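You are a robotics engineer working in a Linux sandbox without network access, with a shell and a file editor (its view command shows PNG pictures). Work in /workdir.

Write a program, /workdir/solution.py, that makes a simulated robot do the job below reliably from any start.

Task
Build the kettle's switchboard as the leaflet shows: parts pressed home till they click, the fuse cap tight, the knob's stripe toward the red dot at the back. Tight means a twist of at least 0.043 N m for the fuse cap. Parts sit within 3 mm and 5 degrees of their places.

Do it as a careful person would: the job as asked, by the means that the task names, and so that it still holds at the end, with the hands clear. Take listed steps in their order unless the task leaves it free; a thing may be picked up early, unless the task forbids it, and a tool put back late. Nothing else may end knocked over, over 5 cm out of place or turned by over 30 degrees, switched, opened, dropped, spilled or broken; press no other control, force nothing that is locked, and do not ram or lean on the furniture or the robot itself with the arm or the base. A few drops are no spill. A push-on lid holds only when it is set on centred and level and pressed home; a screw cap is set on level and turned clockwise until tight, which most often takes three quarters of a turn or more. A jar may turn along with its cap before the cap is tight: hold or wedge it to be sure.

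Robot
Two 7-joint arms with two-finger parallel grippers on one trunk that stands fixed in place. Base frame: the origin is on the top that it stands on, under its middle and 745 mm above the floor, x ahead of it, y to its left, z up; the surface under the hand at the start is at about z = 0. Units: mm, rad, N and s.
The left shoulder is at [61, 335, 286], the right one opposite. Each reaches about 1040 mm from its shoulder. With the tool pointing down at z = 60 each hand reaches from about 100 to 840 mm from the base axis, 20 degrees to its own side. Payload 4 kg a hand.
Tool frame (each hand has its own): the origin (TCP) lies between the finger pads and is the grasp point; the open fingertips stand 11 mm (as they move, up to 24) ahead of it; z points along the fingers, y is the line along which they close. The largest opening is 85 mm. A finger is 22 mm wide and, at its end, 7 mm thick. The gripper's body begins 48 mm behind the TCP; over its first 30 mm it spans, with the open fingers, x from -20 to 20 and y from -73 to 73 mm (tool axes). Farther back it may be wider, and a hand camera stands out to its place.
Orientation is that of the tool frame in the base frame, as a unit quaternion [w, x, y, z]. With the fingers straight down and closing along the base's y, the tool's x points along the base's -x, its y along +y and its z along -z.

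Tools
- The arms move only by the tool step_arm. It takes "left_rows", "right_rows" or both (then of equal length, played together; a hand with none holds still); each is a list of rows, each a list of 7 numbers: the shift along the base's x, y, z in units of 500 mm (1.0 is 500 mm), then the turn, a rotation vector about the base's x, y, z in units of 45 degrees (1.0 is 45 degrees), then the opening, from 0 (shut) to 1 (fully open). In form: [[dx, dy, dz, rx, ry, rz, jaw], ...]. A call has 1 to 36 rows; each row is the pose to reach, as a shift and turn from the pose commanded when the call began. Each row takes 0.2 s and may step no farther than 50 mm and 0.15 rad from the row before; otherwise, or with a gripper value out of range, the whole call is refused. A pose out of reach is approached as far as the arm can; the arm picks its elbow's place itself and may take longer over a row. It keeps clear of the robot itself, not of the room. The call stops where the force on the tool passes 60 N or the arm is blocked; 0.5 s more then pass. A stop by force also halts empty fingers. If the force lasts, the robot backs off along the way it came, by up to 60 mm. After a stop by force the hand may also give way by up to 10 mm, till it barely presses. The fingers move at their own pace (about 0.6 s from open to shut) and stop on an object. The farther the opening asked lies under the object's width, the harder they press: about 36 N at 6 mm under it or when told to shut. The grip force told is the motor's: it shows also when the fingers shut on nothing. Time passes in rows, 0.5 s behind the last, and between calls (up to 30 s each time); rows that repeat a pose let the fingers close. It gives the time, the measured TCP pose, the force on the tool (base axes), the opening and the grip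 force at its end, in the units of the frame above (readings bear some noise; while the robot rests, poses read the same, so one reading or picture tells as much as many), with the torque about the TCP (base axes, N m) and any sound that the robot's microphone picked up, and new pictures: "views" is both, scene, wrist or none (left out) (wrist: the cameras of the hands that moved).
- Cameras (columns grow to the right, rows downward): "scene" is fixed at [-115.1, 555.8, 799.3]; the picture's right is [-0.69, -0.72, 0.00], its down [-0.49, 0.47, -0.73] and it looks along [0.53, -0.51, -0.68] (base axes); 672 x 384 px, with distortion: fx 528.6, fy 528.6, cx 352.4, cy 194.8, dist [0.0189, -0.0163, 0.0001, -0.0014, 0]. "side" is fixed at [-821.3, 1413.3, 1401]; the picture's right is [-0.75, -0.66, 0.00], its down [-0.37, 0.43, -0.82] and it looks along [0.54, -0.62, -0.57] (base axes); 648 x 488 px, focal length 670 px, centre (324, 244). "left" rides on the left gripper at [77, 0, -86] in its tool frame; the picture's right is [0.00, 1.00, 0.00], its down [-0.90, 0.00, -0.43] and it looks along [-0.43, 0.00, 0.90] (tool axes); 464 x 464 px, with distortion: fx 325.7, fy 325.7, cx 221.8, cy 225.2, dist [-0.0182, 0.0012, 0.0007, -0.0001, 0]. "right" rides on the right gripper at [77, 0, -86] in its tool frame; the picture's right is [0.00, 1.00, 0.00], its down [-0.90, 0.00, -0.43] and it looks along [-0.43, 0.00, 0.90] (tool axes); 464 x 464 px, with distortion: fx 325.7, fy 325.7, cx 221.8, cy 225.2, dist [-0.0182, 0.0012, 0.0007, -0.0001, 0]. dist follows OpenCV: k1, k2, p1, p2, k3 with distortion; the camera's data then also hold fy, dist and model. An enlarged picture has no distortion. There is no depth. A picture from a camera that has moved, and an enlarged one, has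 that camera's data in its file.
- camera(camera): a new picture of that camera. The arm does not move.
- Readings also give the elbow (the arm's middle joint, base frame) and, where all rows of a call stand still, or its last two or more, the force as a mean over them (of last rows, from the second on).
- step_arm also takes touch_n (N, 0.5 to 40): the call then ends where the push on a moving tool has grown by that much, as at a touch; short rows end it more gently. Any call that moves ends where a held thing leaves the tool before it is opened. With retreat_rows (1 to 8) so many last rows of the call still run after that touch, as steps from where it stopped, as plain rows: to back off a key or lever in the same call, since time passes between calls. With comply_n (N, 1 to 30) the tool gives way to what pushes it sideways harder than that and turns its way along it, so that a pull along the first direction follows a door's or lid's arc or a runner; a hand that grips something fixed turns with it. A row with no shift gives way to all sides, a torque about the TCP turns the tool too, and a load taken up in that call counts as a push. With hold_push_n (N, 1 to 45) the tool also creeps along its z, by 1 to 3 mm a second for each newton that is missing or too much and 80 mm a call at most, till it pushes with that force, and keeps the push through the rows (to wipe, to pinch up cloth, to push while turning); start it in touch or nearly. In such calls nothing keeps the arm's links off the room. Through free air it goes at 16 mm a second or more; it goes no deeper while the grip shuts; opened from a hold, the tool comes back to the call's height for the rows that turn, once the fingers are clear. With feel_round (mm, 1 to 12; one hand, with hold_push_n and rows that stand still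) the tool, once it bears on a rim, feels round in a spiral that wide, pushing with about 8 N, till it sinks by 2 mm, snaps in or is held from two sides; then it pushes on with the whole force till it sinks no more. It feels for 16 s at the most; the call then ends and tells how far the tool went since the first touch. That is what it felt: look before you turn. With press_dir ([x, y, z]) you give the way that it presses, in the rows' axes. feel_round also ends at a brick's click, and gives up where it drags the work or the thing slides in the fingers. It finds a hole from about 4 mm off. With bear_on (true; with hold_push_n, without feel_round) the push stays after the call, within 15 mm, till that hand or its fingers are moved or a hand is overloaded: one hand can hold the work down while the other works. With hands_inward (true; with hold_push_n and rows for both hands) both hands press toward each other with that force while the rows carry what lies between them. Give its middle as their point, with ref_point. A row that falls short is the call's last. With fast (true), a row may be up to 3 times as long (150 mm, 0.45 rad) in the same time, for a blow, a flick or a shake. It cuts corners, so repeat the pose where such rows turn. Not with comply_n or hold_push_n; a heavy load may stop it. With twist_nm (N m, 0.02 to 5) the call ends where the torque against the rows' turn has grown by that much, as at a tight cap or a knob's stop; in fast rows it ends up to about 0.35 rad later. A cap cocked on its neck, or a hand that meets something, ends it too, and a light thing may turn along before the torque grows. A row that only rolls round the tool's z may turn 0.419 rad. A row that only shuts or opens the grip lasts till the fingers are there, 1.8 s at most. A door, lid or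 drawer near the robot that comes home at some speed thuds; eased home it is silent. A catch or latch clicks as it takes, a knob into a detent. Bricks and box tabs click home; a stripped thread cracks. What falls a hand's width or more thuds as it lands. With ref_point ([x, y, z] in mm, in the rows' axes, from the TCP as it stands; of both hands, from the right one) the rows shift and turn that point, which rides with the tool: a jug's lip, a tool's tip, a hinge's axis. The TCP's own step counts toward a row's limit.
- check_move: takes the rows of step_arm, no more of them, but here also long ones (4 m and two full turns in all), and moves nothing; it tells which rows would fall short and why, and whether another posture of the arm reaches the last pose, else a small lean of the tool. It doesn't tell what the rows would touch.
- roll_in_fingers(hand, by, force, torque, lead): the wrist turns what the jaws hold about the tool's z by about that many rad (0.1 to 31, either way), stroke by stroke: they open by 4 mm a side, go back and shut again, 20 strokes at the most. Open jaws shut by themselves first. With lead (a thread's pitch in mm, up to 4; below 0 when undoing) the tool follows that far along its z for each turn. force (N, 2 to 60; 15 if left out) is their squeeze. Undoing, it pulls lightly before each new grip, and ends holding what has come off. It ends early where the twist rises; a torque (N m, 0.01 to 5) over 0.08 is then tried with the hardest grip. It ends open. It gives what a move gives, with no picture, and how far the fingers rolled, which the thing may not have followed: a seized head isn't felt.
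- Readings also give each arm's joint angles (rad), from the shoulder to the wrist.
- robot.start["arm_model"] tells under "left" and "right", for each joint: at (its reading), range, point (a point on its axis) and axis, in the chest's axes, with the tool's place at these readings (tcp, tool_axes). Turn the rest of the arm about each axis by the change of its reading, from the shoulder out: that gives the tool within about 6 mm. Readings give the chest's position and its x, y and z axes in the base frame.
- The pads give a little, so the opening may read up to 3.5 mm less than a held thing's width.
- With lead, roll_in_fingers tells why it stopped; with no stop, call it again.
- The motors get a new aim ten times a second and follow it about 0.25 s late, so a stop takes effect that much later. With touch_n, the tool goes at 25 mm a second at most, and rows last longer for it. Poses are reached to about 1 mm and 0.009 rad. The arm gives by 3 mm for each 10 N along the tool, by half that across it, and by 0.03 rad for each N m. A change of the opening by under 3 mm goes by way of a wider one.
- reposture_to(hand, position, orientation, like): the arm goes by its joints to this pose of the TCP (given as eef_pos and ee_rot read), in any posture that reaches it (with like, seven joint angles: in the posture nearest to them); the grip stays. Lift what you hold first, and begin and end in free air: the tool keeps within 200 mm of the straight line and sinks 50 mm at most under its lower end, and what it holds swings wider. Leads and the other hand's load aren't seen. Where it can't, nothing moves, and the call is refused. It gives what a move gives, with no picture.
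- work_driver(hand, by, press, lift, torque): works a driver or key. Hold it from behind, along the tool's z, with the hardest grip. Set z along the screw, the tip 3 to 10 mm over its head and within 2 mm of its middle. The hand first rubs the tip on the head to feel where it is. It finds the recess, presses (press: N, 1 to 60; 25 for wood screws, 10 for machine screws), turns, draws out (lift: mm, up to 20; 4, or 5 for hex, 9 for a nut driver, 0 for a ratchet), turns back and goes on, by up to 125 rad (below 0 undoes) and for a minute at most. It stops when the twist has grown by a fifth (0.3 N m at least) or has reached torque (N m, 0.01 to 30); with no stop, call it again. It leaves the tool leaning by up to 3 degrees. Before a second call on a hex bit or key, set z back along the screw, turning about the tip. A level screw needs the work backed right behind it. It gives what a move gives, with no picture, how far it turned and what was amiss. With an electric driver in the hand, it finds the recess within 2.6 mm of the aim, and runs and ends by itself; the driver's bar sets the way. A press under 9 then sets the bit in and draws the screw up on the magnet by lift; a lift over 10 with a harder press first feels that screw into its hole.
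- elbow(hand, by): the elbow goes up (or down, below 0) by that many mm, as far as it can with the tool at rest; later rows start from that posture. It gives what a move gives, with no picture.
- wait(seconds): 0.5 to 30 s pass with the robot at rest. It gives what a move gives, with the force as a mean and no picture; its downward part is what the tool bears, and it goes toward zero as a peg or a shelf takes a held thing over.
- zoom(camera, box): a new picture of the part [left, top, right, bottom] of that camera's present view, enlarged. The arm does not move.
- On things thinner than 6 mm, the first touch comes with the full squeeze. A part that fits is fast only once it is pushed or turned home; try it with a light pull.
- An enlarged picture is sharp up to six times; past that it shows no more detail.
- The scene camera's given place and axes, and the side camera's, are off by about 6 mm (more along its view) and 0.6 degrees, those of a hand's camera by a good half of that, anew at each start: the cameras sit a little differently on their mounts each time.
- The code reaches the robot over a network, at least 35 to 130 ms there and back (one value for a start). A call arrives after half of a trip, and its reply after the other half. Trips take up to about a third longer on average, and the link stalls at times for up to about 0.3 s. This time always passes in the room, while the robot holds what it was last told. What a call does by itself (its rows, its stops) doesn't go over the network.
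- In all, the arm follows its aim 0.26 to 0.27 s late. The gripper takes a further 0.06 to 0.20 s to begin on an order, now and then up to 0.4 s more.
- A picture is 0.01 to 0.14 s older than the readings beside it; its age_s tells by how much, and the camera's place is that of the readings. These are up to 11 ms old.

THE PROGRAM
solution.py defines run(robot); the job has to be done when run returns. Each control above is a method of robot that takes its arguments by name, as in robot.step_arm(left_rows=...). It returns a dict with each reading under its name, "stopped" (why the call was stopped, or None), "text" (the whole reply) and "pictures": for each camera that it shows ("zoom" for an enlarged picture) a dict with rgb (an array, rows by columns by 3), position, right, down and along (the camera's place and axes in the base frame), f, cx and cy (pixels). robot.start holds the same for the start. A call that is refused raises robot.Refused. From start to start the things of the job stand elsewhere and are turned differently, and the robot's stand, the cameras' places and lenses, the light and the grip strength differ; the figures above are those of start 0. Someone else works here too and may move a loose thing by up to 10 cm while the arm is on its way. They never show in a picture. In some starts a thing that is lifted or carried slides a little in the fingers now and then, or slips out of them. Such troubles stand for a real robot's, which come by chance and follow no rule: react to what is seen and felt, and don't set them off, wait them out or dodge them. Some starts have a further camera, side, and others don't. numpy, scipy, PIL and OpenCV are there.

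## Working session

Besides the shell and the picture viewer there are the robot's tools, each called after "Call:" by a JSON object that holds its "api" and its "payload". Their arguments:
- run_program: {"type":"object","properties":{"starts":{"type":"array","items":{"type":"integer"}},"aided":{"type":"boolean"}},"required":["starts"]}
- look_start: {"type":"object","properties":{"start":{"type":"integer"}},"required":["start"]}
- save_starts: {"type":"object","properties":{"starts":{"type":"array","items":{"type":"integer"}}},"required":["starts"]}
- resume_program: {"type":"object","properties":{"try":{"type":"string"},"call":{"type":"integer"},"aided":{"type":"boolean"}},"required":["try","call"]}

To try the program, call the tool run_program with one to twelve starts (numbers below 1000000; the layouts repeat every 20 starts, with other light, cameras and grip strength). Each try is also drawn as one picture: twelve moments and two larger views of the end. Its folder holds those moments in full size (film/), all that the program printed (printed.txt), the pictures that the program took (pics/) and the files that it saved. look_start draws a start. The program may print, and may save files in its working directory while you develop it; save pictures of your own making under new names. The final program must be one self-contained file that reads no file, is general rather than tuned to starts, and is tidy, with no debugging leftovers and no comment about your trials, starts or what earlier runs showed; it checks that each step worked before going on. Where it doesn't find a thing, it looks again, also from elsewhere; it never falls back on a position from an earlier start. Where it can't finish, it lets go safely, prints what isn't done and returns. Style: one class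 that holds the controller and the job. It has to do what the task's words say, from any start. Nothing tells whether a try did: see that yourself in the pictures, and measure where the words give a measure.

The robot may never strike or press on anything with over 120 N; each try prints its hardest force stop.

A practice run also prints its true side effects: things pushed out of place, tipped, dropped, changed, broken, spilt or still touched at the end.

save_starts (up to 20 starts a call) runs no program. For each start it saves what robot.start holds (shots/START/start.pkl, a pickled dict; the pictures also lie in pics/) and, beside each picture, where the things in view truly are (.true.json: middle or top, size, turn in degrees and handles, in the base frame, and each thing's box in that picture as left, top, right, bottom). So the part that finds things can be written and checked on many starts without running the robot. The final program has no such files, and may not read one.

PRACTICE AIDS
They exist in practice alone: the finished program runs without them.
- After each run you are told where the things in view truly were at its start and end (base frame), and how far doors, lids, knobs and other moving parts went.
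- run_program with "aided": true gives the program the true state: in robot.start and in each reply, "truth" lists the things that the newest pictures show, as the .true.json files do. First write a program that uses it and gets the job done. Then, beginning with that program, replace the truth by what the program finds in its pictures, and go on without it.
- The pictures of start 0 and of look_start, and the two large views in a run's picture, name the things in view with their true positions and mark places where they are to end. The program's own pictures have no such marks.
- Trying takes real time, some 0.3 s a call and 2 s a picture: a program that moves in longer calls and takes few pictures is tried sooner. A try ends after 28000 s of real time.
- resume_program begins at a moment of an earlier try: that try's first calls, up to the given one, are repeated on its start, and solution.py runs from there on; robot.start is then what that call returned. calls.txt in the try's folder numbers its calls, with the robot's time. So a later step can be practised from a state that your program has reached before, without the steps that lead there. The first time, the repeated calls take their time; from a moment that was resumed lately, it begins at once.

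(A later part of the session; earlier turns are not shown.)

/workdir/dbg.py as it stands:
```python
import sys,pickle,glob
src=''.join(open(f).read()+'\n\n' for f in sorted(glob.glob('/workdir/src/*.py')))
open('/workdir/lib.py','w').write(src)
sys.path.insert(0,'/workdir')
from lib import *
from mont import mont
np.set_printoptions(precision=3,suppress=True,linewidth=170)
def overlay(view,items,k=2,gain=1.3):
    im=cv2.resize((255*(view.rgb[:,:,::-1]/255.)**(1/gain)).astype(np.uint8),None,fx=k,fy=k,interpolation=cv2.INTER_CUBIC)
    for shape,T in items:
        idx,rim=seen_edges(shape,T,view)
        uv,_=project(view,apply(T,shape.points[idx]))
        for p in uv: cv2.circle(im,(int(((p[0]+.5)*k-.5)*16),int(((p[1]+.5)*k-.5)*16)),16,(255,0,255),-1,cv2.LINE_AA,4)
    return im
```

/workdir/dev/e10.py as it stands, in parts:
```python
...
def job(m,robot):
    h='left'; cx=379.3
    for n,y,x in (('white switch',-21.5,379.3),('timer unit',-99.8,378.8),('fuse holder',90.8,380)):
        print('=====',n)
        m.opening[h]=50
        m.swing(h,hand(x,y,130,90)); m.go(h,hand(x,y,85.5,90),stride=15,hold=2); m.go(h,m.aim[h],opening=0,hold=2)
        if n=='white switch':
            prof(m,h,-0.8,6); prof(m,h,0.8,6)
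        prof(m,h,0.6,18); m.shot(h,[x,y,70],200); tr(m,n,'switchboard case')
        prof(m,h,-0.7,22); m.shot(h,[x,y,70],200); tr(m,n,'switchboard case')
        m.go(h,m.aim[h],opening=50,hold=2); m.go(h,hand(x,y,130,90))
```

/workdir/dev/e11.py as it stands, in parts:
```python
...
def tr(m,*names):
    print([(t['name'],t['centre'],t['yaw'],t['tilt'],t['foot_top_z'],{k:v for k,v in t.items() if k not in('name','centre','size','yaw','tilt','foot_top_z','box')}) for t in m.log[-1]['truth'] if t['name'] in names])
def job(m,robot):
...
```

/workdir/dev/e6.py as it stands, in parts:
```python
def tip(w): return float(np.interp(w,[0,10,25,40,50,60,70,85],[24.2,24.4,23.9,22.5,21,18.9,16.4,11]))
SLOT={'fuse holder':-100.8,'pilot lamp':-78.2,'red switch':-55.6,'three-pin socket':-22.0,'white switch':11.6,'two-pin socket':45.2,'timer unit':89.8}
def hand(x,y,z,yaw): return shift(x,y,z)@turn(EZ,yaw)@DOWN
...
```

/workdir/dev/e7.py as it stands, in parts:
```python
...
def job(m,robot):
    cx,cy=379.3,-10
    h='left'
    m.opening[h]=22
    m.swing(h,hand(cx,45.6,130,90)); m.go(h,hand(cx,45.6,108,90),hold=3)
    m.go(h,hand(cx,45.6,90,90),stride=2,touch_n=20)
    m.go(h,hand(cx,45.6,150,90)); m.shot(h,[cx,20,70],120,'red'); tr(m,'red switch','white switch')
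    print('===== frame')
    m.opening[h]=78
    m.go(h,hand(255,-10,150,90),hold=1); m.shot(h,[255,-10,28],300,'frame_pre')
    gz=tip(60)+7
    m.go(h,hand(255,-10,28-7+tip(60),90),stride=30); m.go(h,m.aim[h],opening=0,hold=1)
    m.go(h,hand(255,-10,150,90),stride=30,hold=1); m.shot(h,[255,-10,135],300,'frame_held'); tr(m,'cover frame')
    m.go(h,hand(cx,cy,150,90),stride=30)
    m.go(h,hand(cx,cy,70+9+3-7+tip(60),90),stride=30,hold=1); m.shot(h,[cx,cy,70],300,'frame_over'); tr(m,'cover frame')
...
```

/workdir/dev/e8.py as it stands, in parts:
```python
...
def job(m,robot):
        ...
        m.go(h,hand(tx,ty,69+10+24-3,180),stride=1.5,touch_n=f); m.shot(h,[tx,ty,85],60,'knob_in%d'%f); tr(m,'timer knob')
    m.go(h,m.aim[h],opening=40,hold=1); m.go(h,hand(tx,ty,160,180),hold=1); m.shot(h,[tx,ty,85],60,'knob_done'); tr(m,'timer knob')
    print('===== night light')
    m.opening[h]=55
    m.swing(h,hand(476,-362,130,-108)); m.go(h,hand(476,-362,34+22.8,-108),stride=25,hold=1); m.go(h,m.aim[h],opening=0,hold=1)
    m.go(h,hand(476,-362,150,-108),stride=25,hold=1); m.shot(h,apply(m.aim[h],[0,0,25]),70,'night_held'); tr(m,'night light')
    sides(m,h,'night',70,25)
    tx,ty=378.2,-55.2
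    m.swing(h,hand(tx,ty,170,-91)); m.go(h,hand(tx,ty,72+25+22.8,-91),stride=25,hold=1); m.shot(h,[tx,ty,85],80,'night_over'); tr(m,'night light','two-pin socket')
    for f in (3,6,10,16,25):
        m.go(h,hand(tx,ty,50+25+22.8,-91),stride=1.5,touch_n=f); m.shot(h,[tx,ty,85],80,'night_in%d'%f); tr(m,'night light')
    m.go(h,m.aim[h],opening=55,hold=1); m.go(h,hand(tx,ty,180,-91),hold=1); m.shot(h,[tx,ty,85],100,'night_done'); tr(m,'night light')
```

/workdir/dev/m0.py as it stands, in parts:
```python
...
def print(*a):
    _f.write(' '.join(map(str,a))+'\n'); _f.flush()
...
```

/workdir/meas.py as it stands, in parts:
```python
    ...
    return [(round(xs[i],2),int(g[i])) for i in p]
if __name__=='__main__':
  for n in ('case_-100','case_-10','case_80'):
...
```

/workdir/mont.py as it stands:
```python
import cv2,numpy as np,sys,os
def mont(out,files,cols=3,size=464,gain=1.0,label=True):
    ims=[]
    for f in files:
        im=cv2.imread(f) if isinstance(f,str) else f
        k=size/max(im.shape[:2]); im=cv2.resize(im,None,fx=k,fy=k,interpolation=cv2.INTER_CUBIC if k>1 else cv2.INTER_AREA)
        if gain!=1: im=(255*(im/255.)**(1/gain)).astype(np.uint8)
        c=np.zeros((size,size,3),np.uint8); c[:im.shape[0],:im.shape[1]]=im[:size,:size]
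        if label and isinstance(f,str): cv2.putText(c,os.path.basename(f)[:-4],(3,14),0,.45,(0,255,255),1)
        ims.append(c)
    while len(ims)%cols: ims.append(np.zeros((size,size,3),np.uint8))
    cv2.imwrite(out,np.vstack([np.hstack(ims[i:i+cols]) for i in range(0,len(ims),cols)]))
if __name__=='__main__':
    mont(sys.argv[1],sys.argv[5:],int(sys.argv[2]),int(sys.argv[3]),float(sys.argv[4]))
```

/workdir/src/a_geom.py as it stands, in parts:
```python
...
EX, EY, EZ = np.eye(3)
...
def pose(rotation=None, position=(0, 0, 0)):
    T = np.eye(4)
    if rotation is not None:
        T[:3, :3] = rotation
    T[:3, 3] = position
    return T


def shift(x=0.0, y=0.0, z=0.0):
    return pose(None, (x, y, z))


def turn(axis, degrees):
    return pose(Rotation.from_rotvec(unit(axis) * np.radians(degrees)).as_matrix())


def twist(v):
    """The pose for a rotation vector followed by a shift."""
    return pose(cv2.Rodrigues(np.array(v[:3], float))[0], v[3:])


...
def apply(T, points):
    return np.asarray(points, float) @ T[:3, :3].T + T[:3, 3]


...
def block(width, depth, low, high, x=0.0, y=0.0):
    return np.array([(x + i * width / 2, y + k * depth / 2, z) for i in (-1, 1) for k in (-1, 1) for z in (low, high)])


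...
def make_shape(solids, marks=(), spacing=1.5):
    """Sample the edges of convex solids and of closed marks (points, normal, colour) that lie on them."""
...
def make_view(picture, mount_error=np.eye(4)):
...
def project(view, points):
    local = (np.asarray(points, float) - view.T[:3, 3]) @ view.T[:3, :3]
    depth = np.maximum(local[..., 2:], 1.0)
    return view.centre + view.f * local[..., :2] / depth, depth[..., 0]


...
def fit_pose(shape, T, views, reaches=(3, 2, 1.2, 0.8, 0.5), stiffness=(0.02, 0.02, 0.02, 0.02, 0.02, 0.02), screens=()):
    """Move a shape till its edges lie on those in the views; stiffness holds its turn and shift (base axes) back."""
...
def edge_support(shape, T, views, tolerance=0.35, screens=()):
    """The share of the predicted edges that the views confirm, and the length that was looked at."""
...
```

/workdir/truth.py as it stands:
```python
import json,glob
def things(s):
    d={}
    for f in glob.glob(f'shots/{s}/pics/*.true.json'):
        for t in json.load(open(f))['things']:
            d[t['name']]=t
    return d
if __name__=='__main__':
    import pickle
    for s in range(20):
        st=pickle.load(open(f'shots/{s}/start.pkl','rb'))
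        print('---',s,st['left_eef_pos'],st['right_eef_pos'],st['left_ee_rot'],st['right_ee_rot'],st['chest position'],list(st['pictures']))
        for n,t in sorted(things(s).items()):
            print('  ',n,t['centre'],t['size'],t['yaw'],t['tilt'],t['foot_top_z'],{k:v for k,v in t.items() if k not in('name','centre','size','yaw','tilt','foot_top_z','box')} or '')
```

View /tmp/m.png

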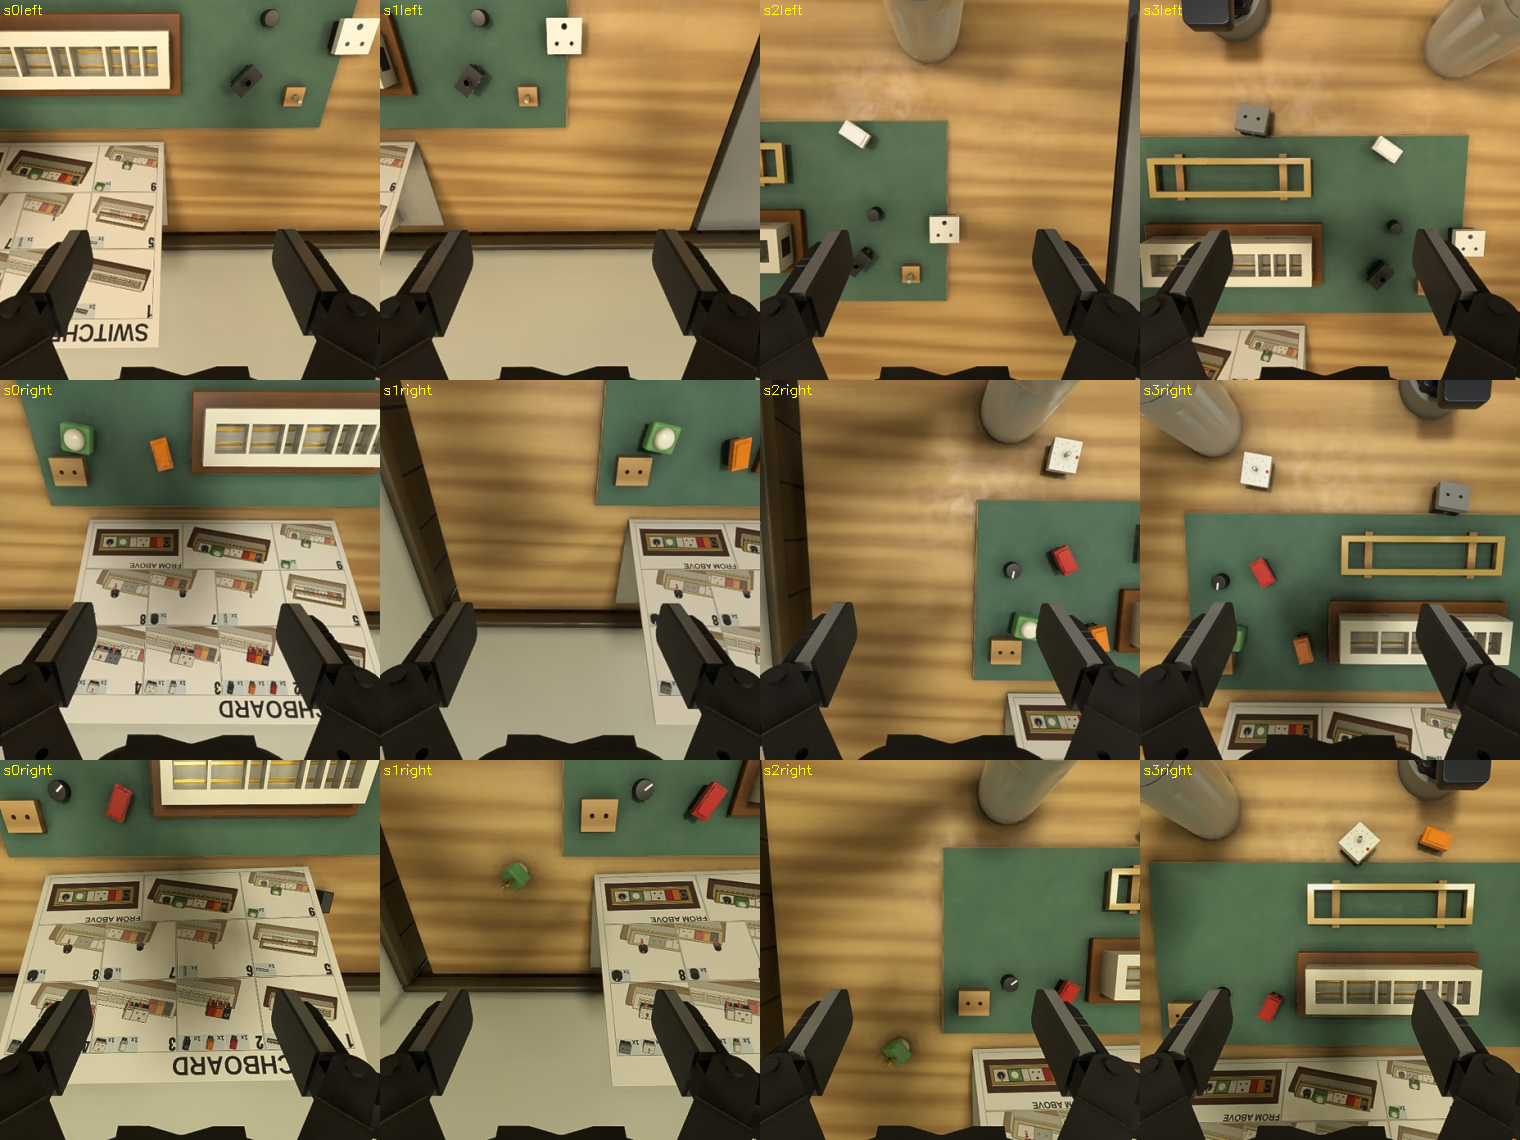

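```bash
cd /workdir; cp /tmp/p.py plot_layouts.py; python3 plot_layouts.py
```

```text
(no output)
```

View /tmp/m.png

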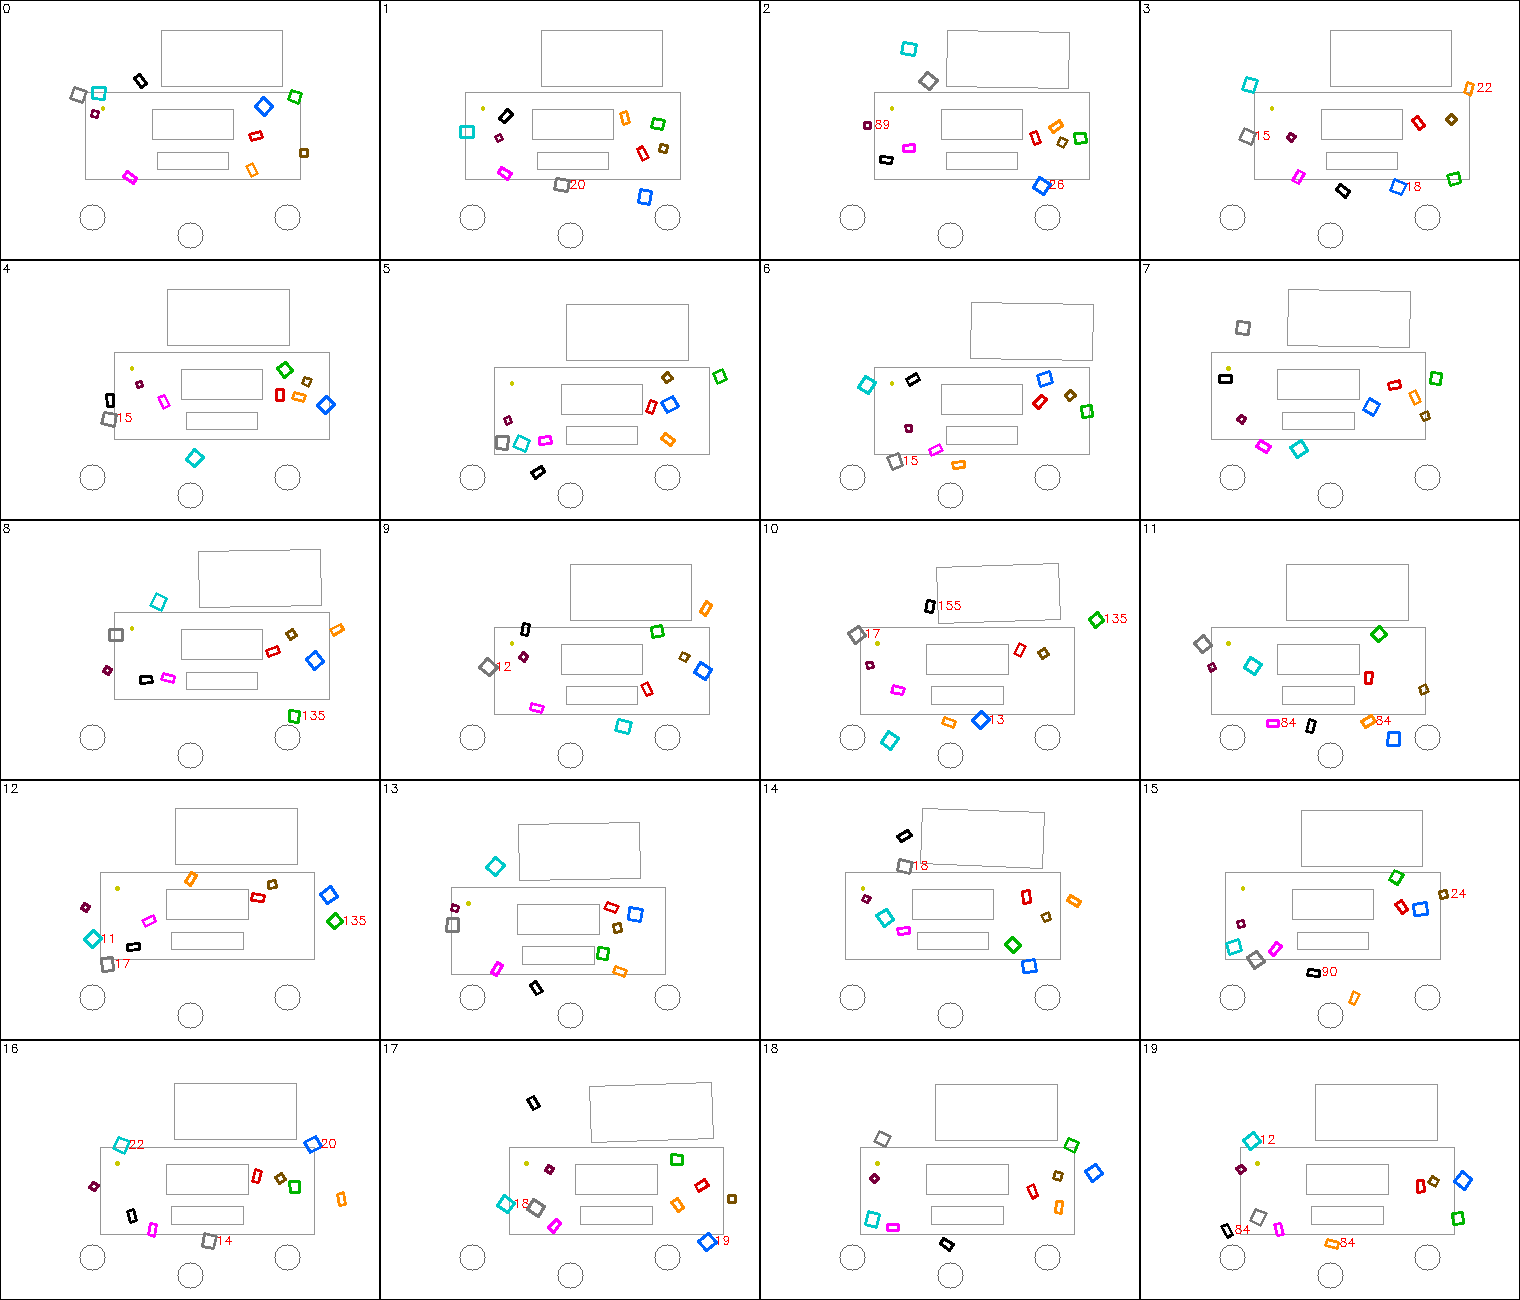

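```bash
cd /workdir; ls runs/007_start0 shots/3/pics; python3 - <<'EOF'
import cv2,glob
from mont import mont
a=cv2.imread('shots/0/pics/000_side.png')[40:420,140:520]
fs=sorted(glob.glob('runs/007_start0/g_*.png'))
mont('/tmp/m.png',[a,cv2.imread('runs/009_start0/film/'+sorted(__import__('os').listdir('runs/009_start0/film'))[0])]+fs[:6],4,380,1.5)
EOF
python3 -c "
import pickle;s=pickle.load(open('/workdir/shots/0/start.pkl','rb'));print(s['arm_model']['left']);print(s.keys())"; cat dev/e3.py | head -31
```

```text
runs/007_start0:
calls.txt
film
film.png
g_0_0.pkl
g_0_0.png
g_0_0_r.pkl
g_0_40.pkl
g_0_40.png
g_0_40_r.pkl
g_0_85.pkl
g_0_85.png
g_0_85_r.pkl
g_90_0.pkl
g_90_0.png
g_90_0_r.pkl
g_90_40.pkl
g_90_40.png
g_90_40_r.pkl
g_90_85.pkl
g_90_85.png
g_90_85_r.pkl
own_0_0.pkl
own_0_0.png
own_0_40.pkl
own_0_40.png
own_0_85.pkl
own_0_85.png
own_90_0.pkl
own_90_0.png
own_90_40.pkl
own_90_40.png
own_90_85.pkl
own_90_85.png
pics
printed.txt
solution.py

shots/3/pics:
000_left.json
000_left.png
000_left.true.json
000_right.json
000_right.png
000_right.true.json
000_scene.json
000_scene.png
000_scene.true.json
000_side.json
000_side.png
000_side.true.json
{'at': [0.16179, 0.31713, 0.63914, 1.47707, -0.18937, 1.40988, -2.65814], 'range': [[-3.05433, 3.05433], [-2.19911, 2.19911], [-3.05433, 3.05433], [0.03491, 2.53073], [-3.05433, 3.05433], [-2.04204, 2.04204], [-3.05433, 3.05433]], 'point': [[60.0, 330.0, -128.3], [60.9, 335.3, 0.0], [126.6, 331.0, 199.9], [194.1, 314.8, 398.6], [379.0, 404.9, 364.1], [471.6, 453.4, 347.1], [471.7, 453.2, 179.6]], 'axis': [[0.0, 0.0, -1.0], [0.1611, 0.9869, 0.0], [0.3077, -0.0502, 0.9502], [-0.43, 0.8835, 0.186], [0.8738, 0.4591, -0.1602], [-0.4651, 0.8853, 0.0002], [-0.0001, 0.0001, -1.0]], 'slides': [False, False, False, False, False, False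, False], 'tcp': [471.7, 453.2, 37.6], 'tool_axes': [[-1.0, -0.0003, 0.0001], [-0.0003, 1.0, 0.0001], [-0.0001, 0.0001, -1.0]]}
dict_keys(['stopped', 'text', 'time_s', 'left_eef_pos', 'left_ee_rot', 'left_force', 'left_torque', 'left_width', 'left_grasp_force', 'left_joint angles', 'left_elbow', 'right_eef_pos', 'right_ee_rot', 'right_force', 'right_torque', 'right_width', 'right_grasp_force', 'right_joint angles', 'right_elbow', 'chest position', 'chest axes', 'pictures', 'arm_model'])
def brief(r,h):
    return [l for l in r['text'].split('\n') if not l.startswith(('left_','right_','chest')) or l.startswith((h+'_joint',h+'_eef_pos',h+'_force',h+'_width',h+'_grasp'))]
def quat(R):
    q=Rot.from_matrix(R).as_quat(); return [float(q[3]),*map(float,q[:3])]
def run(robot):
    b=B(robot); h='right'
    b.move(h,[300,-290,150],DOWN)
    print('small moves')
    for d in ([0,0,0],[0,0,0],[0,0,0],[.5,0,0],[.5,0,0],[0,.5,0],[0,.5,0],[0,0,-2],[0,0,-2],[0,0,-5],[0,0,-5],[0,0,-10],[0,0,-10],[0,0,-20]):
        r=b.move(h,b.p[h]+d,hold=1); e=np.array(r[h+'_eef_pos'])-b.p[h]
        r2=robot.wait(seconds=1); print('   err',e.round(1),(np.array(r2[h+'_eef_pos'])-b.p[h]).round(1))
    for w in (85,70,60,50,40,25,10,0):
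        b.move(h,[300,-290,45],j=w/85,hold=3)
        r=b.move(h,[300,-290,10],touch_n=3,step=3); print(w,brief(r,h))
        r=robot.wait(seconds=.5); print(w,brief(r,h))
    b.move(h,[300,-290,200],j=1)
    for p,R,like in (([380,-10,170],Rz(90)@DOWN,[.8,.5,0,1.6,0,1,.8]),([380,-10,170],Rz(-90)@DOWN,[.8,.5,0,1.6,0,1,-2.3]),([380,-400,170],Rz(180)@DOWN,[-.2,.5,0,1.6,0,1,-1.7]),([300,-400,250],DOWN,[-.2,.5,0,1.6,0,1,1.3])):
        try:
            r=robot.reposture_to(hand=h,position=p,orientation=quat(R),like=like); print(p,brief(r,h))
            b.p[h]=np.array(p,float); b.R[h]=R
            r=b.move(h,b.p[h]+[0,0,-10],hold=1)
        except robot.Refused as e: print('refused',e)
    # view the right gripper with the left camera
    b.move(h,[330,-60,200],Rz(0)@DOWN)
    R=Rz(-90)@Ry(-65)@DOWN
    r=b.look('left',[330,-60,260],330,R); print(brief(r,'left'))
    for yaw in (0,90):
        for w in (85,40,0):
            b.move(h,[330,-60,200],Rz(yaw)@DOWN,j=w/85,hold=4)
            z=shot(b,'left',[330,-60,270],260,f'g_{yaw}_{w}'); pickle.dump(b.last,open(f'g_{yaw}_{w}_r.pkl','wb'))
            b.zoom('right',[0,0,464,464],f'own_{yaw}_{w}')
```

View /tmp/m.png

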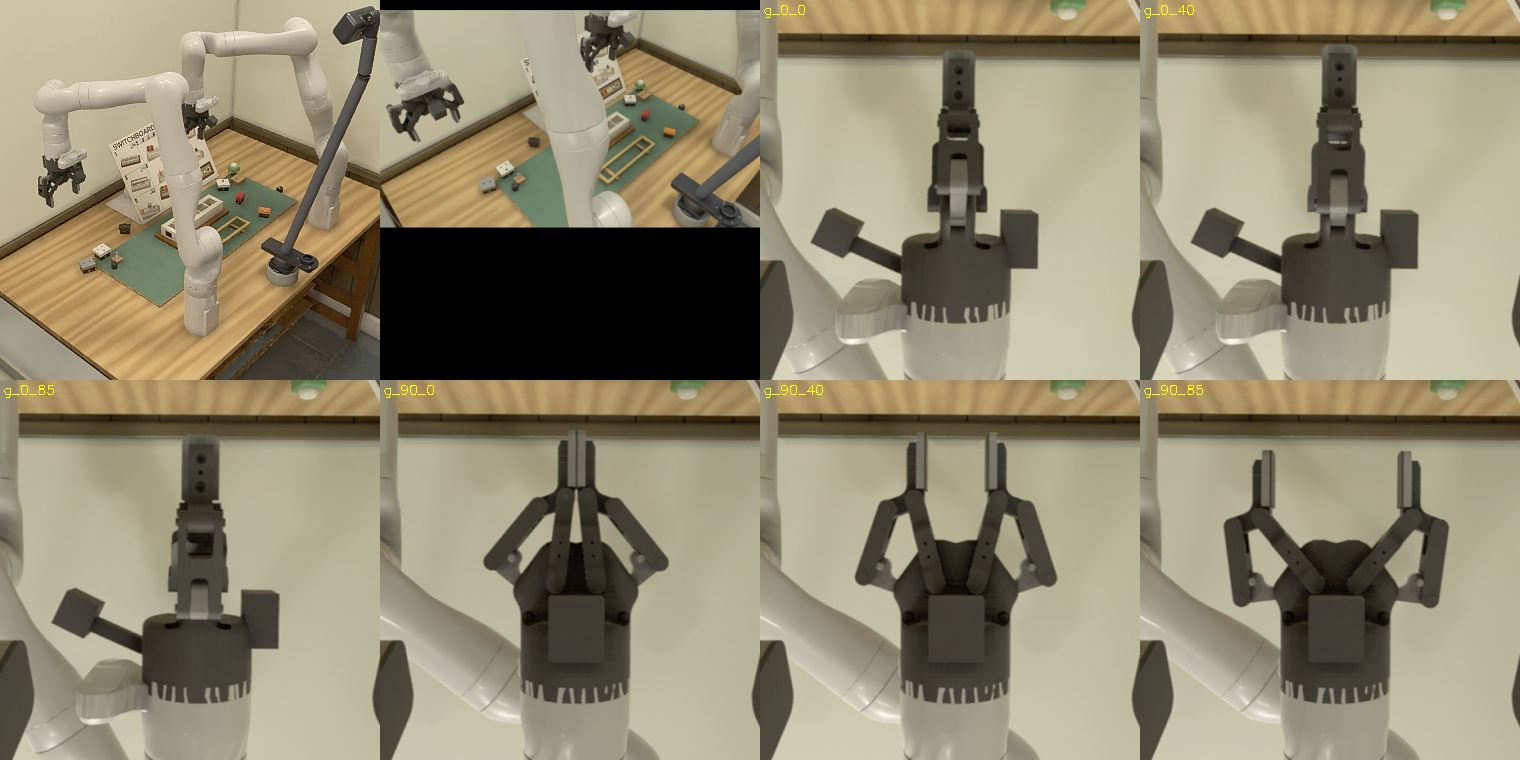

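```bash
cd /workdir; cat > /tmp/g.py <<'EOF'
import sys; sys.path.insert(0,'/workdir')
from dbg import *
def tip_depth(w): return float(np.interp(w,[0,10,25,40,50,60,70,85],[24.2,24.4,23.9,22.5,21,18.9,16.4,11]))
def chain(a,b,radius,count):
    return np.c_[np.linspace(a,b,count),np.full(count,float(radius))]
def hand_spheres(width):
    y,z=width/2,tip_depth(width)
    crank=np.radians(46)*(1-width/85)
    knuckle=np.array([0,y+25.7,z-51]); elbow=np.array([0,30.6+31.7*np.cos(crank-0.12),-83.5+31.7*np.sin(crank-0.12)])
    finger=[chain((x,y+3.3,z-3.3-abs(x)/7),(x,y+3.3,z-34),3.3,7) for x in (-7.7,-2.6,2.6,7.7)]
    finger+=[chain((x,y+8,z-11),(x,y+8,z-34),4.5,4) for x in (-3.5,3.5)]
    for x in (-8,8):
        finger+=[chain((x,y+8,z-43),knuckle+(x,0,0),7,3),chain(knuckle+(x,0,-8),elbow+(x,0,0),8,4),chain((1.5*x,y+7,z-46),(1.5*x,13,-77),7.5,4)]
    finger=np.vstack(finger)
    body=[(0,-18,-70,21),(0,18,-70,21),(0,-26,-88,22),(0,26,-88,22),(-20,0,-106,22),(20,0,-106,22),(0,0,-118,41),(0,0,-150,43),(0,0,-190,46),(0,0,-230,46),(0,0,-270,50),(0,0,-305,55),
      (-46,-10,-98,16),(-46,10,-98,16),(-46,-10,-118,16),(-46,10,-118,16),(83,0,-102,24),(55,0,-116,12),(62,-25,-160,24),(62,25,-160,24),(62,0,-160,26)]
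    return np.vstack([finger,finger*(1,-1,1,1),body])
ims=[]
for n in ('0_0','0_85','90_0','90_40','90_85'):
    p=pickle.load(open(f'runs/007_start0/g_{n}.pkl','rb')); r=pickle.load(open(f'runs/007_start0/g_{n}_r.pkl','rb'))
    v=make_view(p,twist([*np.radians([-0.4,-0.38,-0.2]),-2,-1.7,2.8])); q=r['right_ee_rot']; T=pose(Rotation.from_quat([*q[1:],q[0]]).as_matrix(),r['right_eef_pos'])
    S=hand_spheres(max(0,r['right_width'])); uv,d=project(v,apply(T,S[:,:3]))
    im=overlay(v,[],k=1,gain=2)
    for a,b,c in zip(uv,d,S[:,3]): cv2.circle(im,(int(a[0]*16),int(a[1]*16)),int(16*c*v.f/b),(0,0,255),1,cv2.LINE_AA,4)
    ims.append(im)
st=pickle.load(open('shots/0/start.pkl','rb')); v=make_view(st['pictures']['side']); im=overlay(v,[],k=2)
for P in [(0,0,0),(0,0,100),(0,0,200),(0,0,400),(0,0,600),(0,0,800),(0,-100,100),(-100,0,100)]:
    a,_=project(v,P); cv2.circle(im,(int(a[0]*2),int(a[1]*2)),4,(0,0,255),-1)
ims.append(im[60:820,480:1240])
mont('/tmp/m.png',ims,3,500)
EOF
python3 /tmp/g.py
```

```text
(no output)
```

View /tmp/m.png

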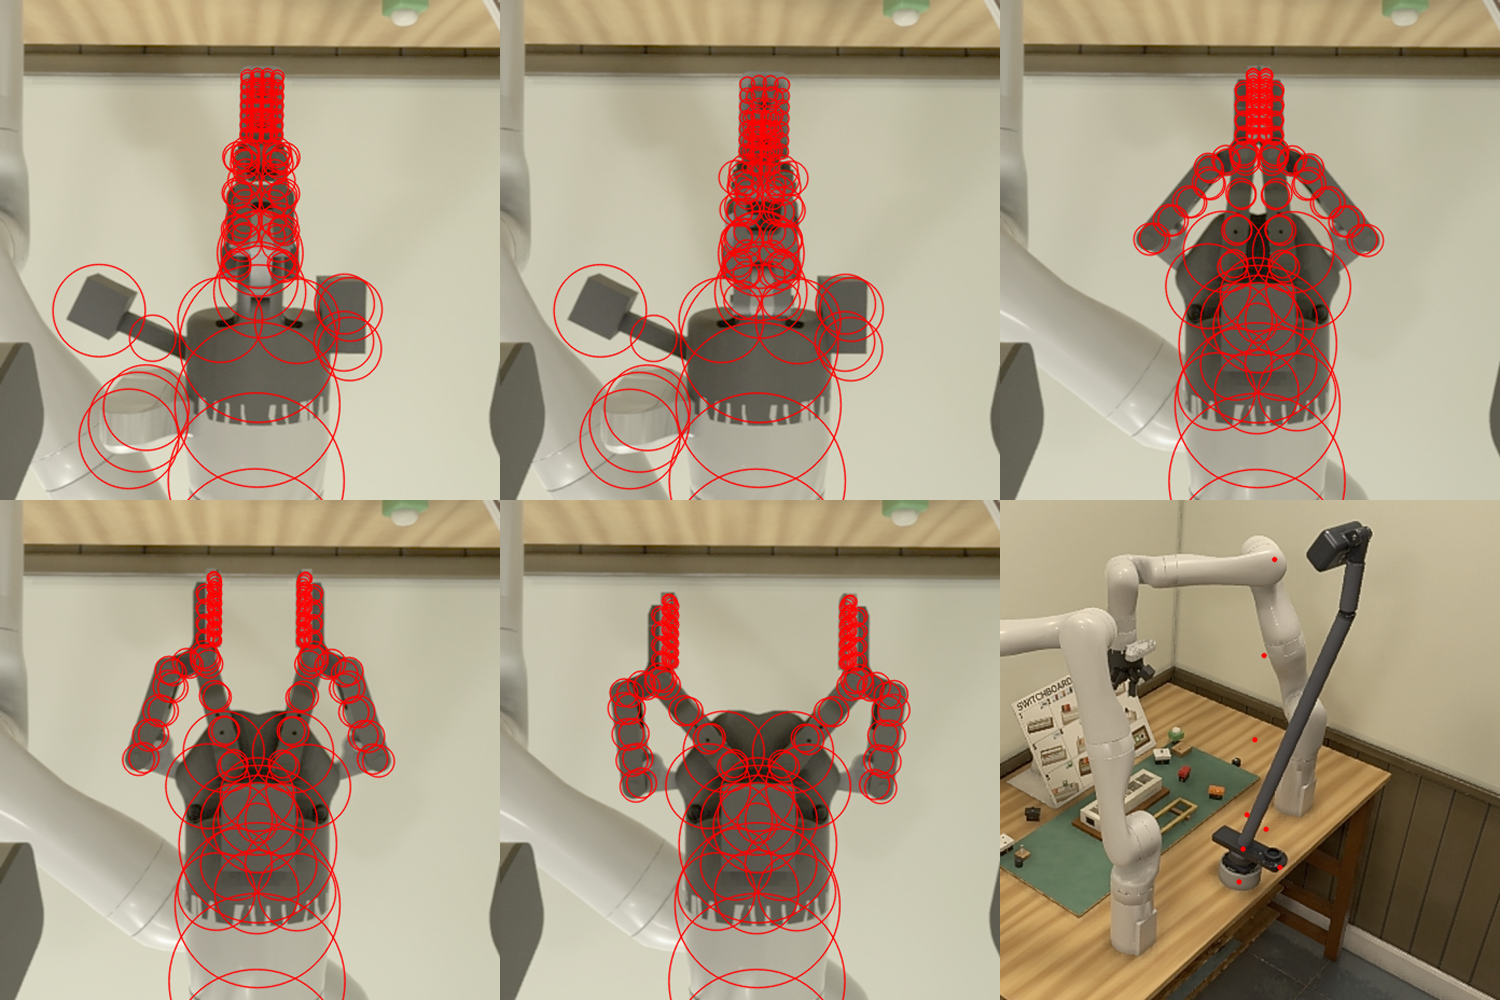

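```bash
cd /workdir; cat > /tmp/r.py <<'EOF'
import sys; sys.path.insert(0,'/workdir')
from dbg import *
MOUNT={'right':twist([*np.radians([-0.08,-0.07,-0.2]),0.3,3.6,-7.8]),'left':twist([*np.radians([-0.4,-0.38,-0.2]),-2,-1.7,2.8])}
def rectify(v,T,w,h,res,ax=(0,1)):
    xs=(np.arange(int(w/res))+.5)*res-w/2; ys=h/2-(np.arange(int(h/res))+.5)*res
    P=T[:3,3]+xs[None,:,None]*T[:3,ax[0]]+ys[:,None,None]*T[:3,ax[1]]
    uv,_=project(v,P); im=cv2.remap(v.rgb[:,:,::-1].copy(),uv.astype('f'),None,cv2.INTER_CUBIC)
    im=(255*(im/255.)**(1/1.4)).astype(np.uint8)
    for k in range(-int(w/2)//5*5,int(w/2)+1,1):
        x=int(round((k+w/2)/res)); cv2.line(im,(x,0),(x,14 if k%5==0 else 6),(0,0,255),1)
        if k%5==0: cv2.putText(im,str(k),(x-8,26),0,.35,(0,0,255),1); im[::6,min(max(x,0),im.shape[1]-1)]=(255,0,255)
    for k in range(-int(h/2)//5*5,int(h/2)+1,1):
        y=int(round((h/2-k)/res)); cv2.line(im,(0,y),(14 if k%5==0 else 6,y),(0,0,255),1)
        if k%5==0: cv2.putText(im,str(k),(16,y+4),0,.35,(0,0,255),1); im[min(max(y,0),im.shape[0]-1),::6]=(255,0,255)
    return im
def entry(run,name):
    e=[e for e in pickle.load(open(f'/workdir/runs/{run}_start0/log.pkl','rb')) if e['name']==name][0]
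    return make_view(e['pic'],MOUNT[e['hand']]),e
def truthT(e,n):
    t=[t for t in e['truth'] if t['name']==n][0]
    return shift(*t['centre'][:2],t['foot_top_z'][0])@turn(EZ,t['yaw'])
if __name__=='__main__':
  ims=[]
  for run,nm,n,w,z in (('009','three-pin_socket_pre','three-pin socket',44,31),('009','timer_unit_pre','timer unit',44,31),('009','two-pin_socket_pre','two-pin socket',44,31),('009','red_switch_pre','red switch',22,33.5),('009','pilot_lamp_pre','pilot lamp',22,33),('009','fuse_holder_pre','fuse holder',22,38)):
    v,e=entry(run,nm); S=make_shape([(block(w,40,20,31),'')]); T=truthT(e,n)
    T=fit_pose(S,T,[v],stiffness=(9,9,0,0,0,9)); print(n,T[:3,3],edge_support(S,T,[v]))
    ims.append(rectify(v,T@shift(0,0,z),50,50,.1))
  mont('/tmp/m.png',ims,3,500)
EOF
python3 /tmp/r.py
```

```text
three-pin socket [488.838 315.254   9.006] (np.float64(0.9714673346528172), np.float64(183.53553960382354))
timer unit [ 443.344 -255.909    9.   ] (np.float64(0.9436153969935861), np.float64(184.00415850616645))
two-pin socket [482.462 384.806  -0.   ] (np.float64(0.64570695922553), np.float64(183.7374003424049))
red switch [ 342.34  -228.316    9.   ] (np.float64(0.8204655223048686), np.float64(144.35055166446696))
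pilot lamp [ 224.426 -214.138    9.   ] (np.float64(0.9025762051833393), np.float64(144.25360059139328))
fuse holder [530.476 170.325  -0.001] (np.float64(0.7615540894870105), np.float64(144.34233669727485))
```

View /tmp/m.png

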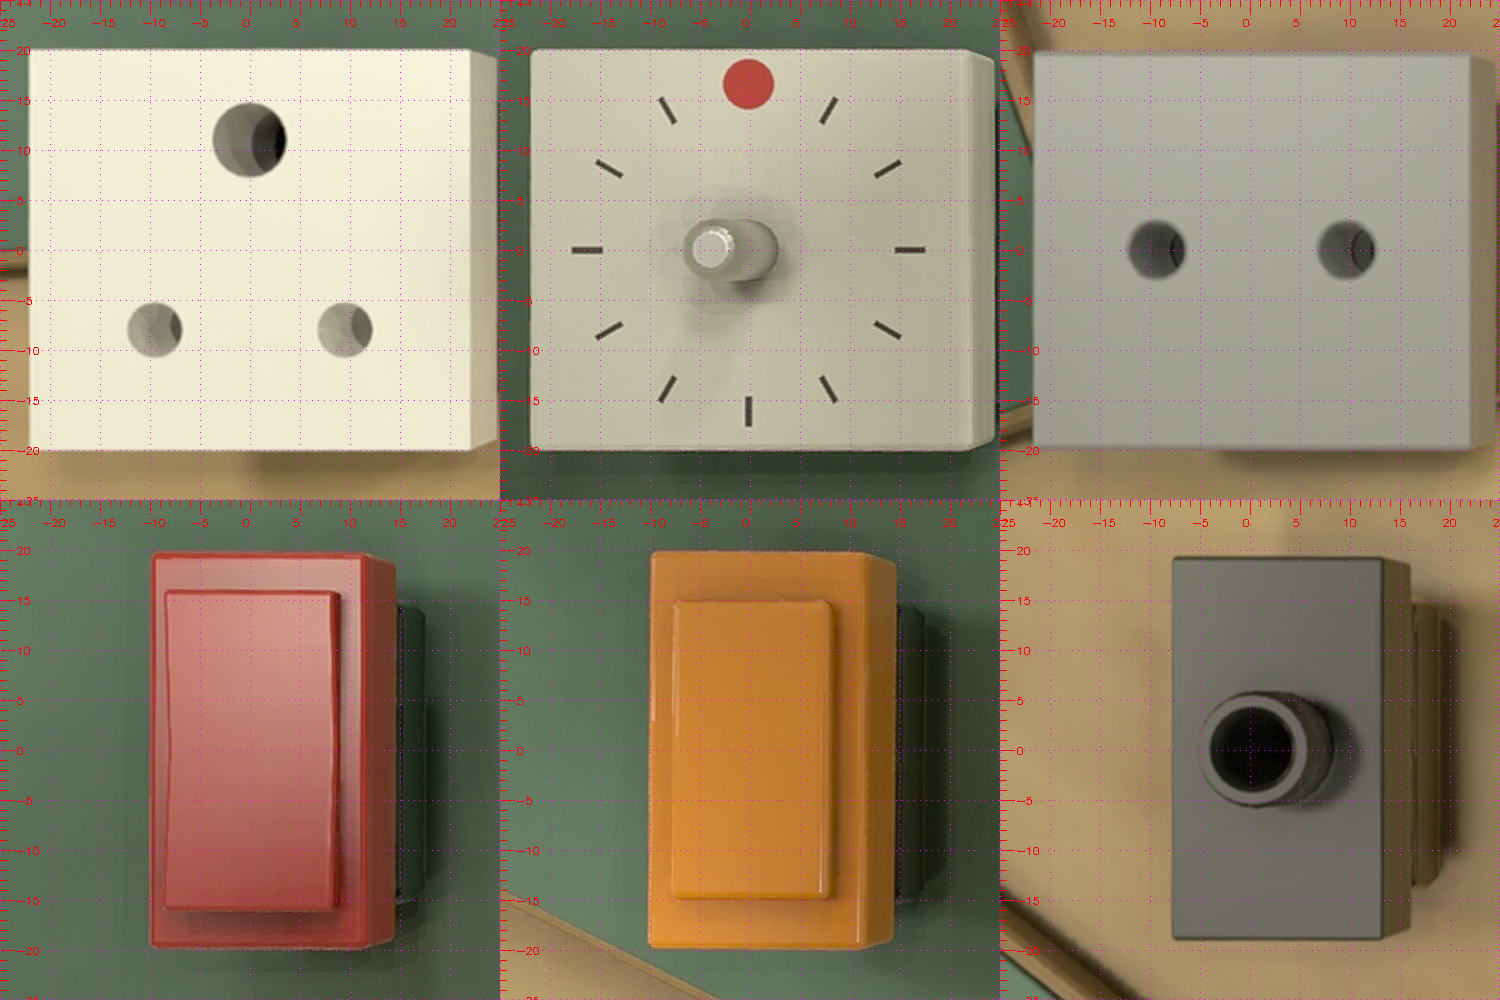

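```bash
cd /workdir; cat dev/e1.py | head -30; cat > /tmp/r2.py <<'EOF'
import sys; sys.path.insert(0,'/tmp')
from r import *
def old(n,h): return make_view(pickle.load(open(f'/workdir/runs/005_start0/{n}.pkl','rb')),MOUNT[h])
C=shift(380,-10,0)@turn(EZ,-90)
v,e=entry('010','modules')
ims=[]
S=make_shape([(block(246,60,0,9),'')]); 
for n,x in (('frame_-100',95),('frame_80',-95)):
  h='right'
  ims.append(rectify(old(n,h),shift(255,-10,28)@turn(EZ,-90)@shift(x,0,0),80,80,.16))
ims.append(rectify(old('fuse_a','left'),shift(435,300,9+14)@turn(EZ,-90),50,50,.1))
ims.append(rectify(old('fuse_b','left'),shift(435-14,300,9+15)@turn(EZ,-90)@turn(EX,90),50,50,.1))
ims.append(rectify(old('stand_a','right'),shift(435,-320,27)@turn(EZ,-90),70,70,.14))
ims.append(rectify(old('case_-100','right'),shift(380,-10,19)@turn(EZ,-90)@shift(100,0,0),120,120,.24))
mont('/tmp/m.png',ims,3,500)
EOF
python3 /tmp/r2.py
```

```text
def run(robot):
    b=B(robot)
    print(robot.start['truth'])
    T={t['name']:t for t in robot.start['truth']}
    T['white switch']=dict(centre=[198,206,26])
    T['stand']=dict(centre=[435,-320,20])
    for h,names in (('right',['pilot lamp','red switch','timer unit','stand','night light','timer knob']),('left',['three-pin socket','two-pin socket','fuse','fuse cap','white switch'])):
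        for n in names:
            P=np.array(T[n]['centre'])
            b.move(h,[P[0]+20,P[1],250],DOWN)
            b.move(h,[P[0]+20,P[1],120],DOWN,hold=1)
            shot(b,h,P,80,n.replace(' ','_')+'_a')
            if P[0]>400:
                b.move(h,[P[0]-60,P[1],85],Ry(-45)@DOWN,hold=1)
                shot(b,h,P,80,n.replace(' ','_')+'_b')
            else:
                b.move(h,[P[0]-35,P[1],85],Ry(-25)@DOWN,hold=1)
                shot(b,h,P,80,n.replace(' ','_')+'_b')
            b.move(h,[P[0]-20,P[1],250],DOWN)
    h='right'
    b.move(h,[400,-10,250],DOWN)
    for y in (-100,-10,80):
        b.move(h,[410,y,150],DOWN,hold=1)
        shot(b,h,[380,y,59],130,f'case_{y}')
    for y in (-100,80):
        b.move(h,[285,y,130],DOWN,hold=1)
        shot(b,h,[255,y,25],130,f'frame_{y}')
```

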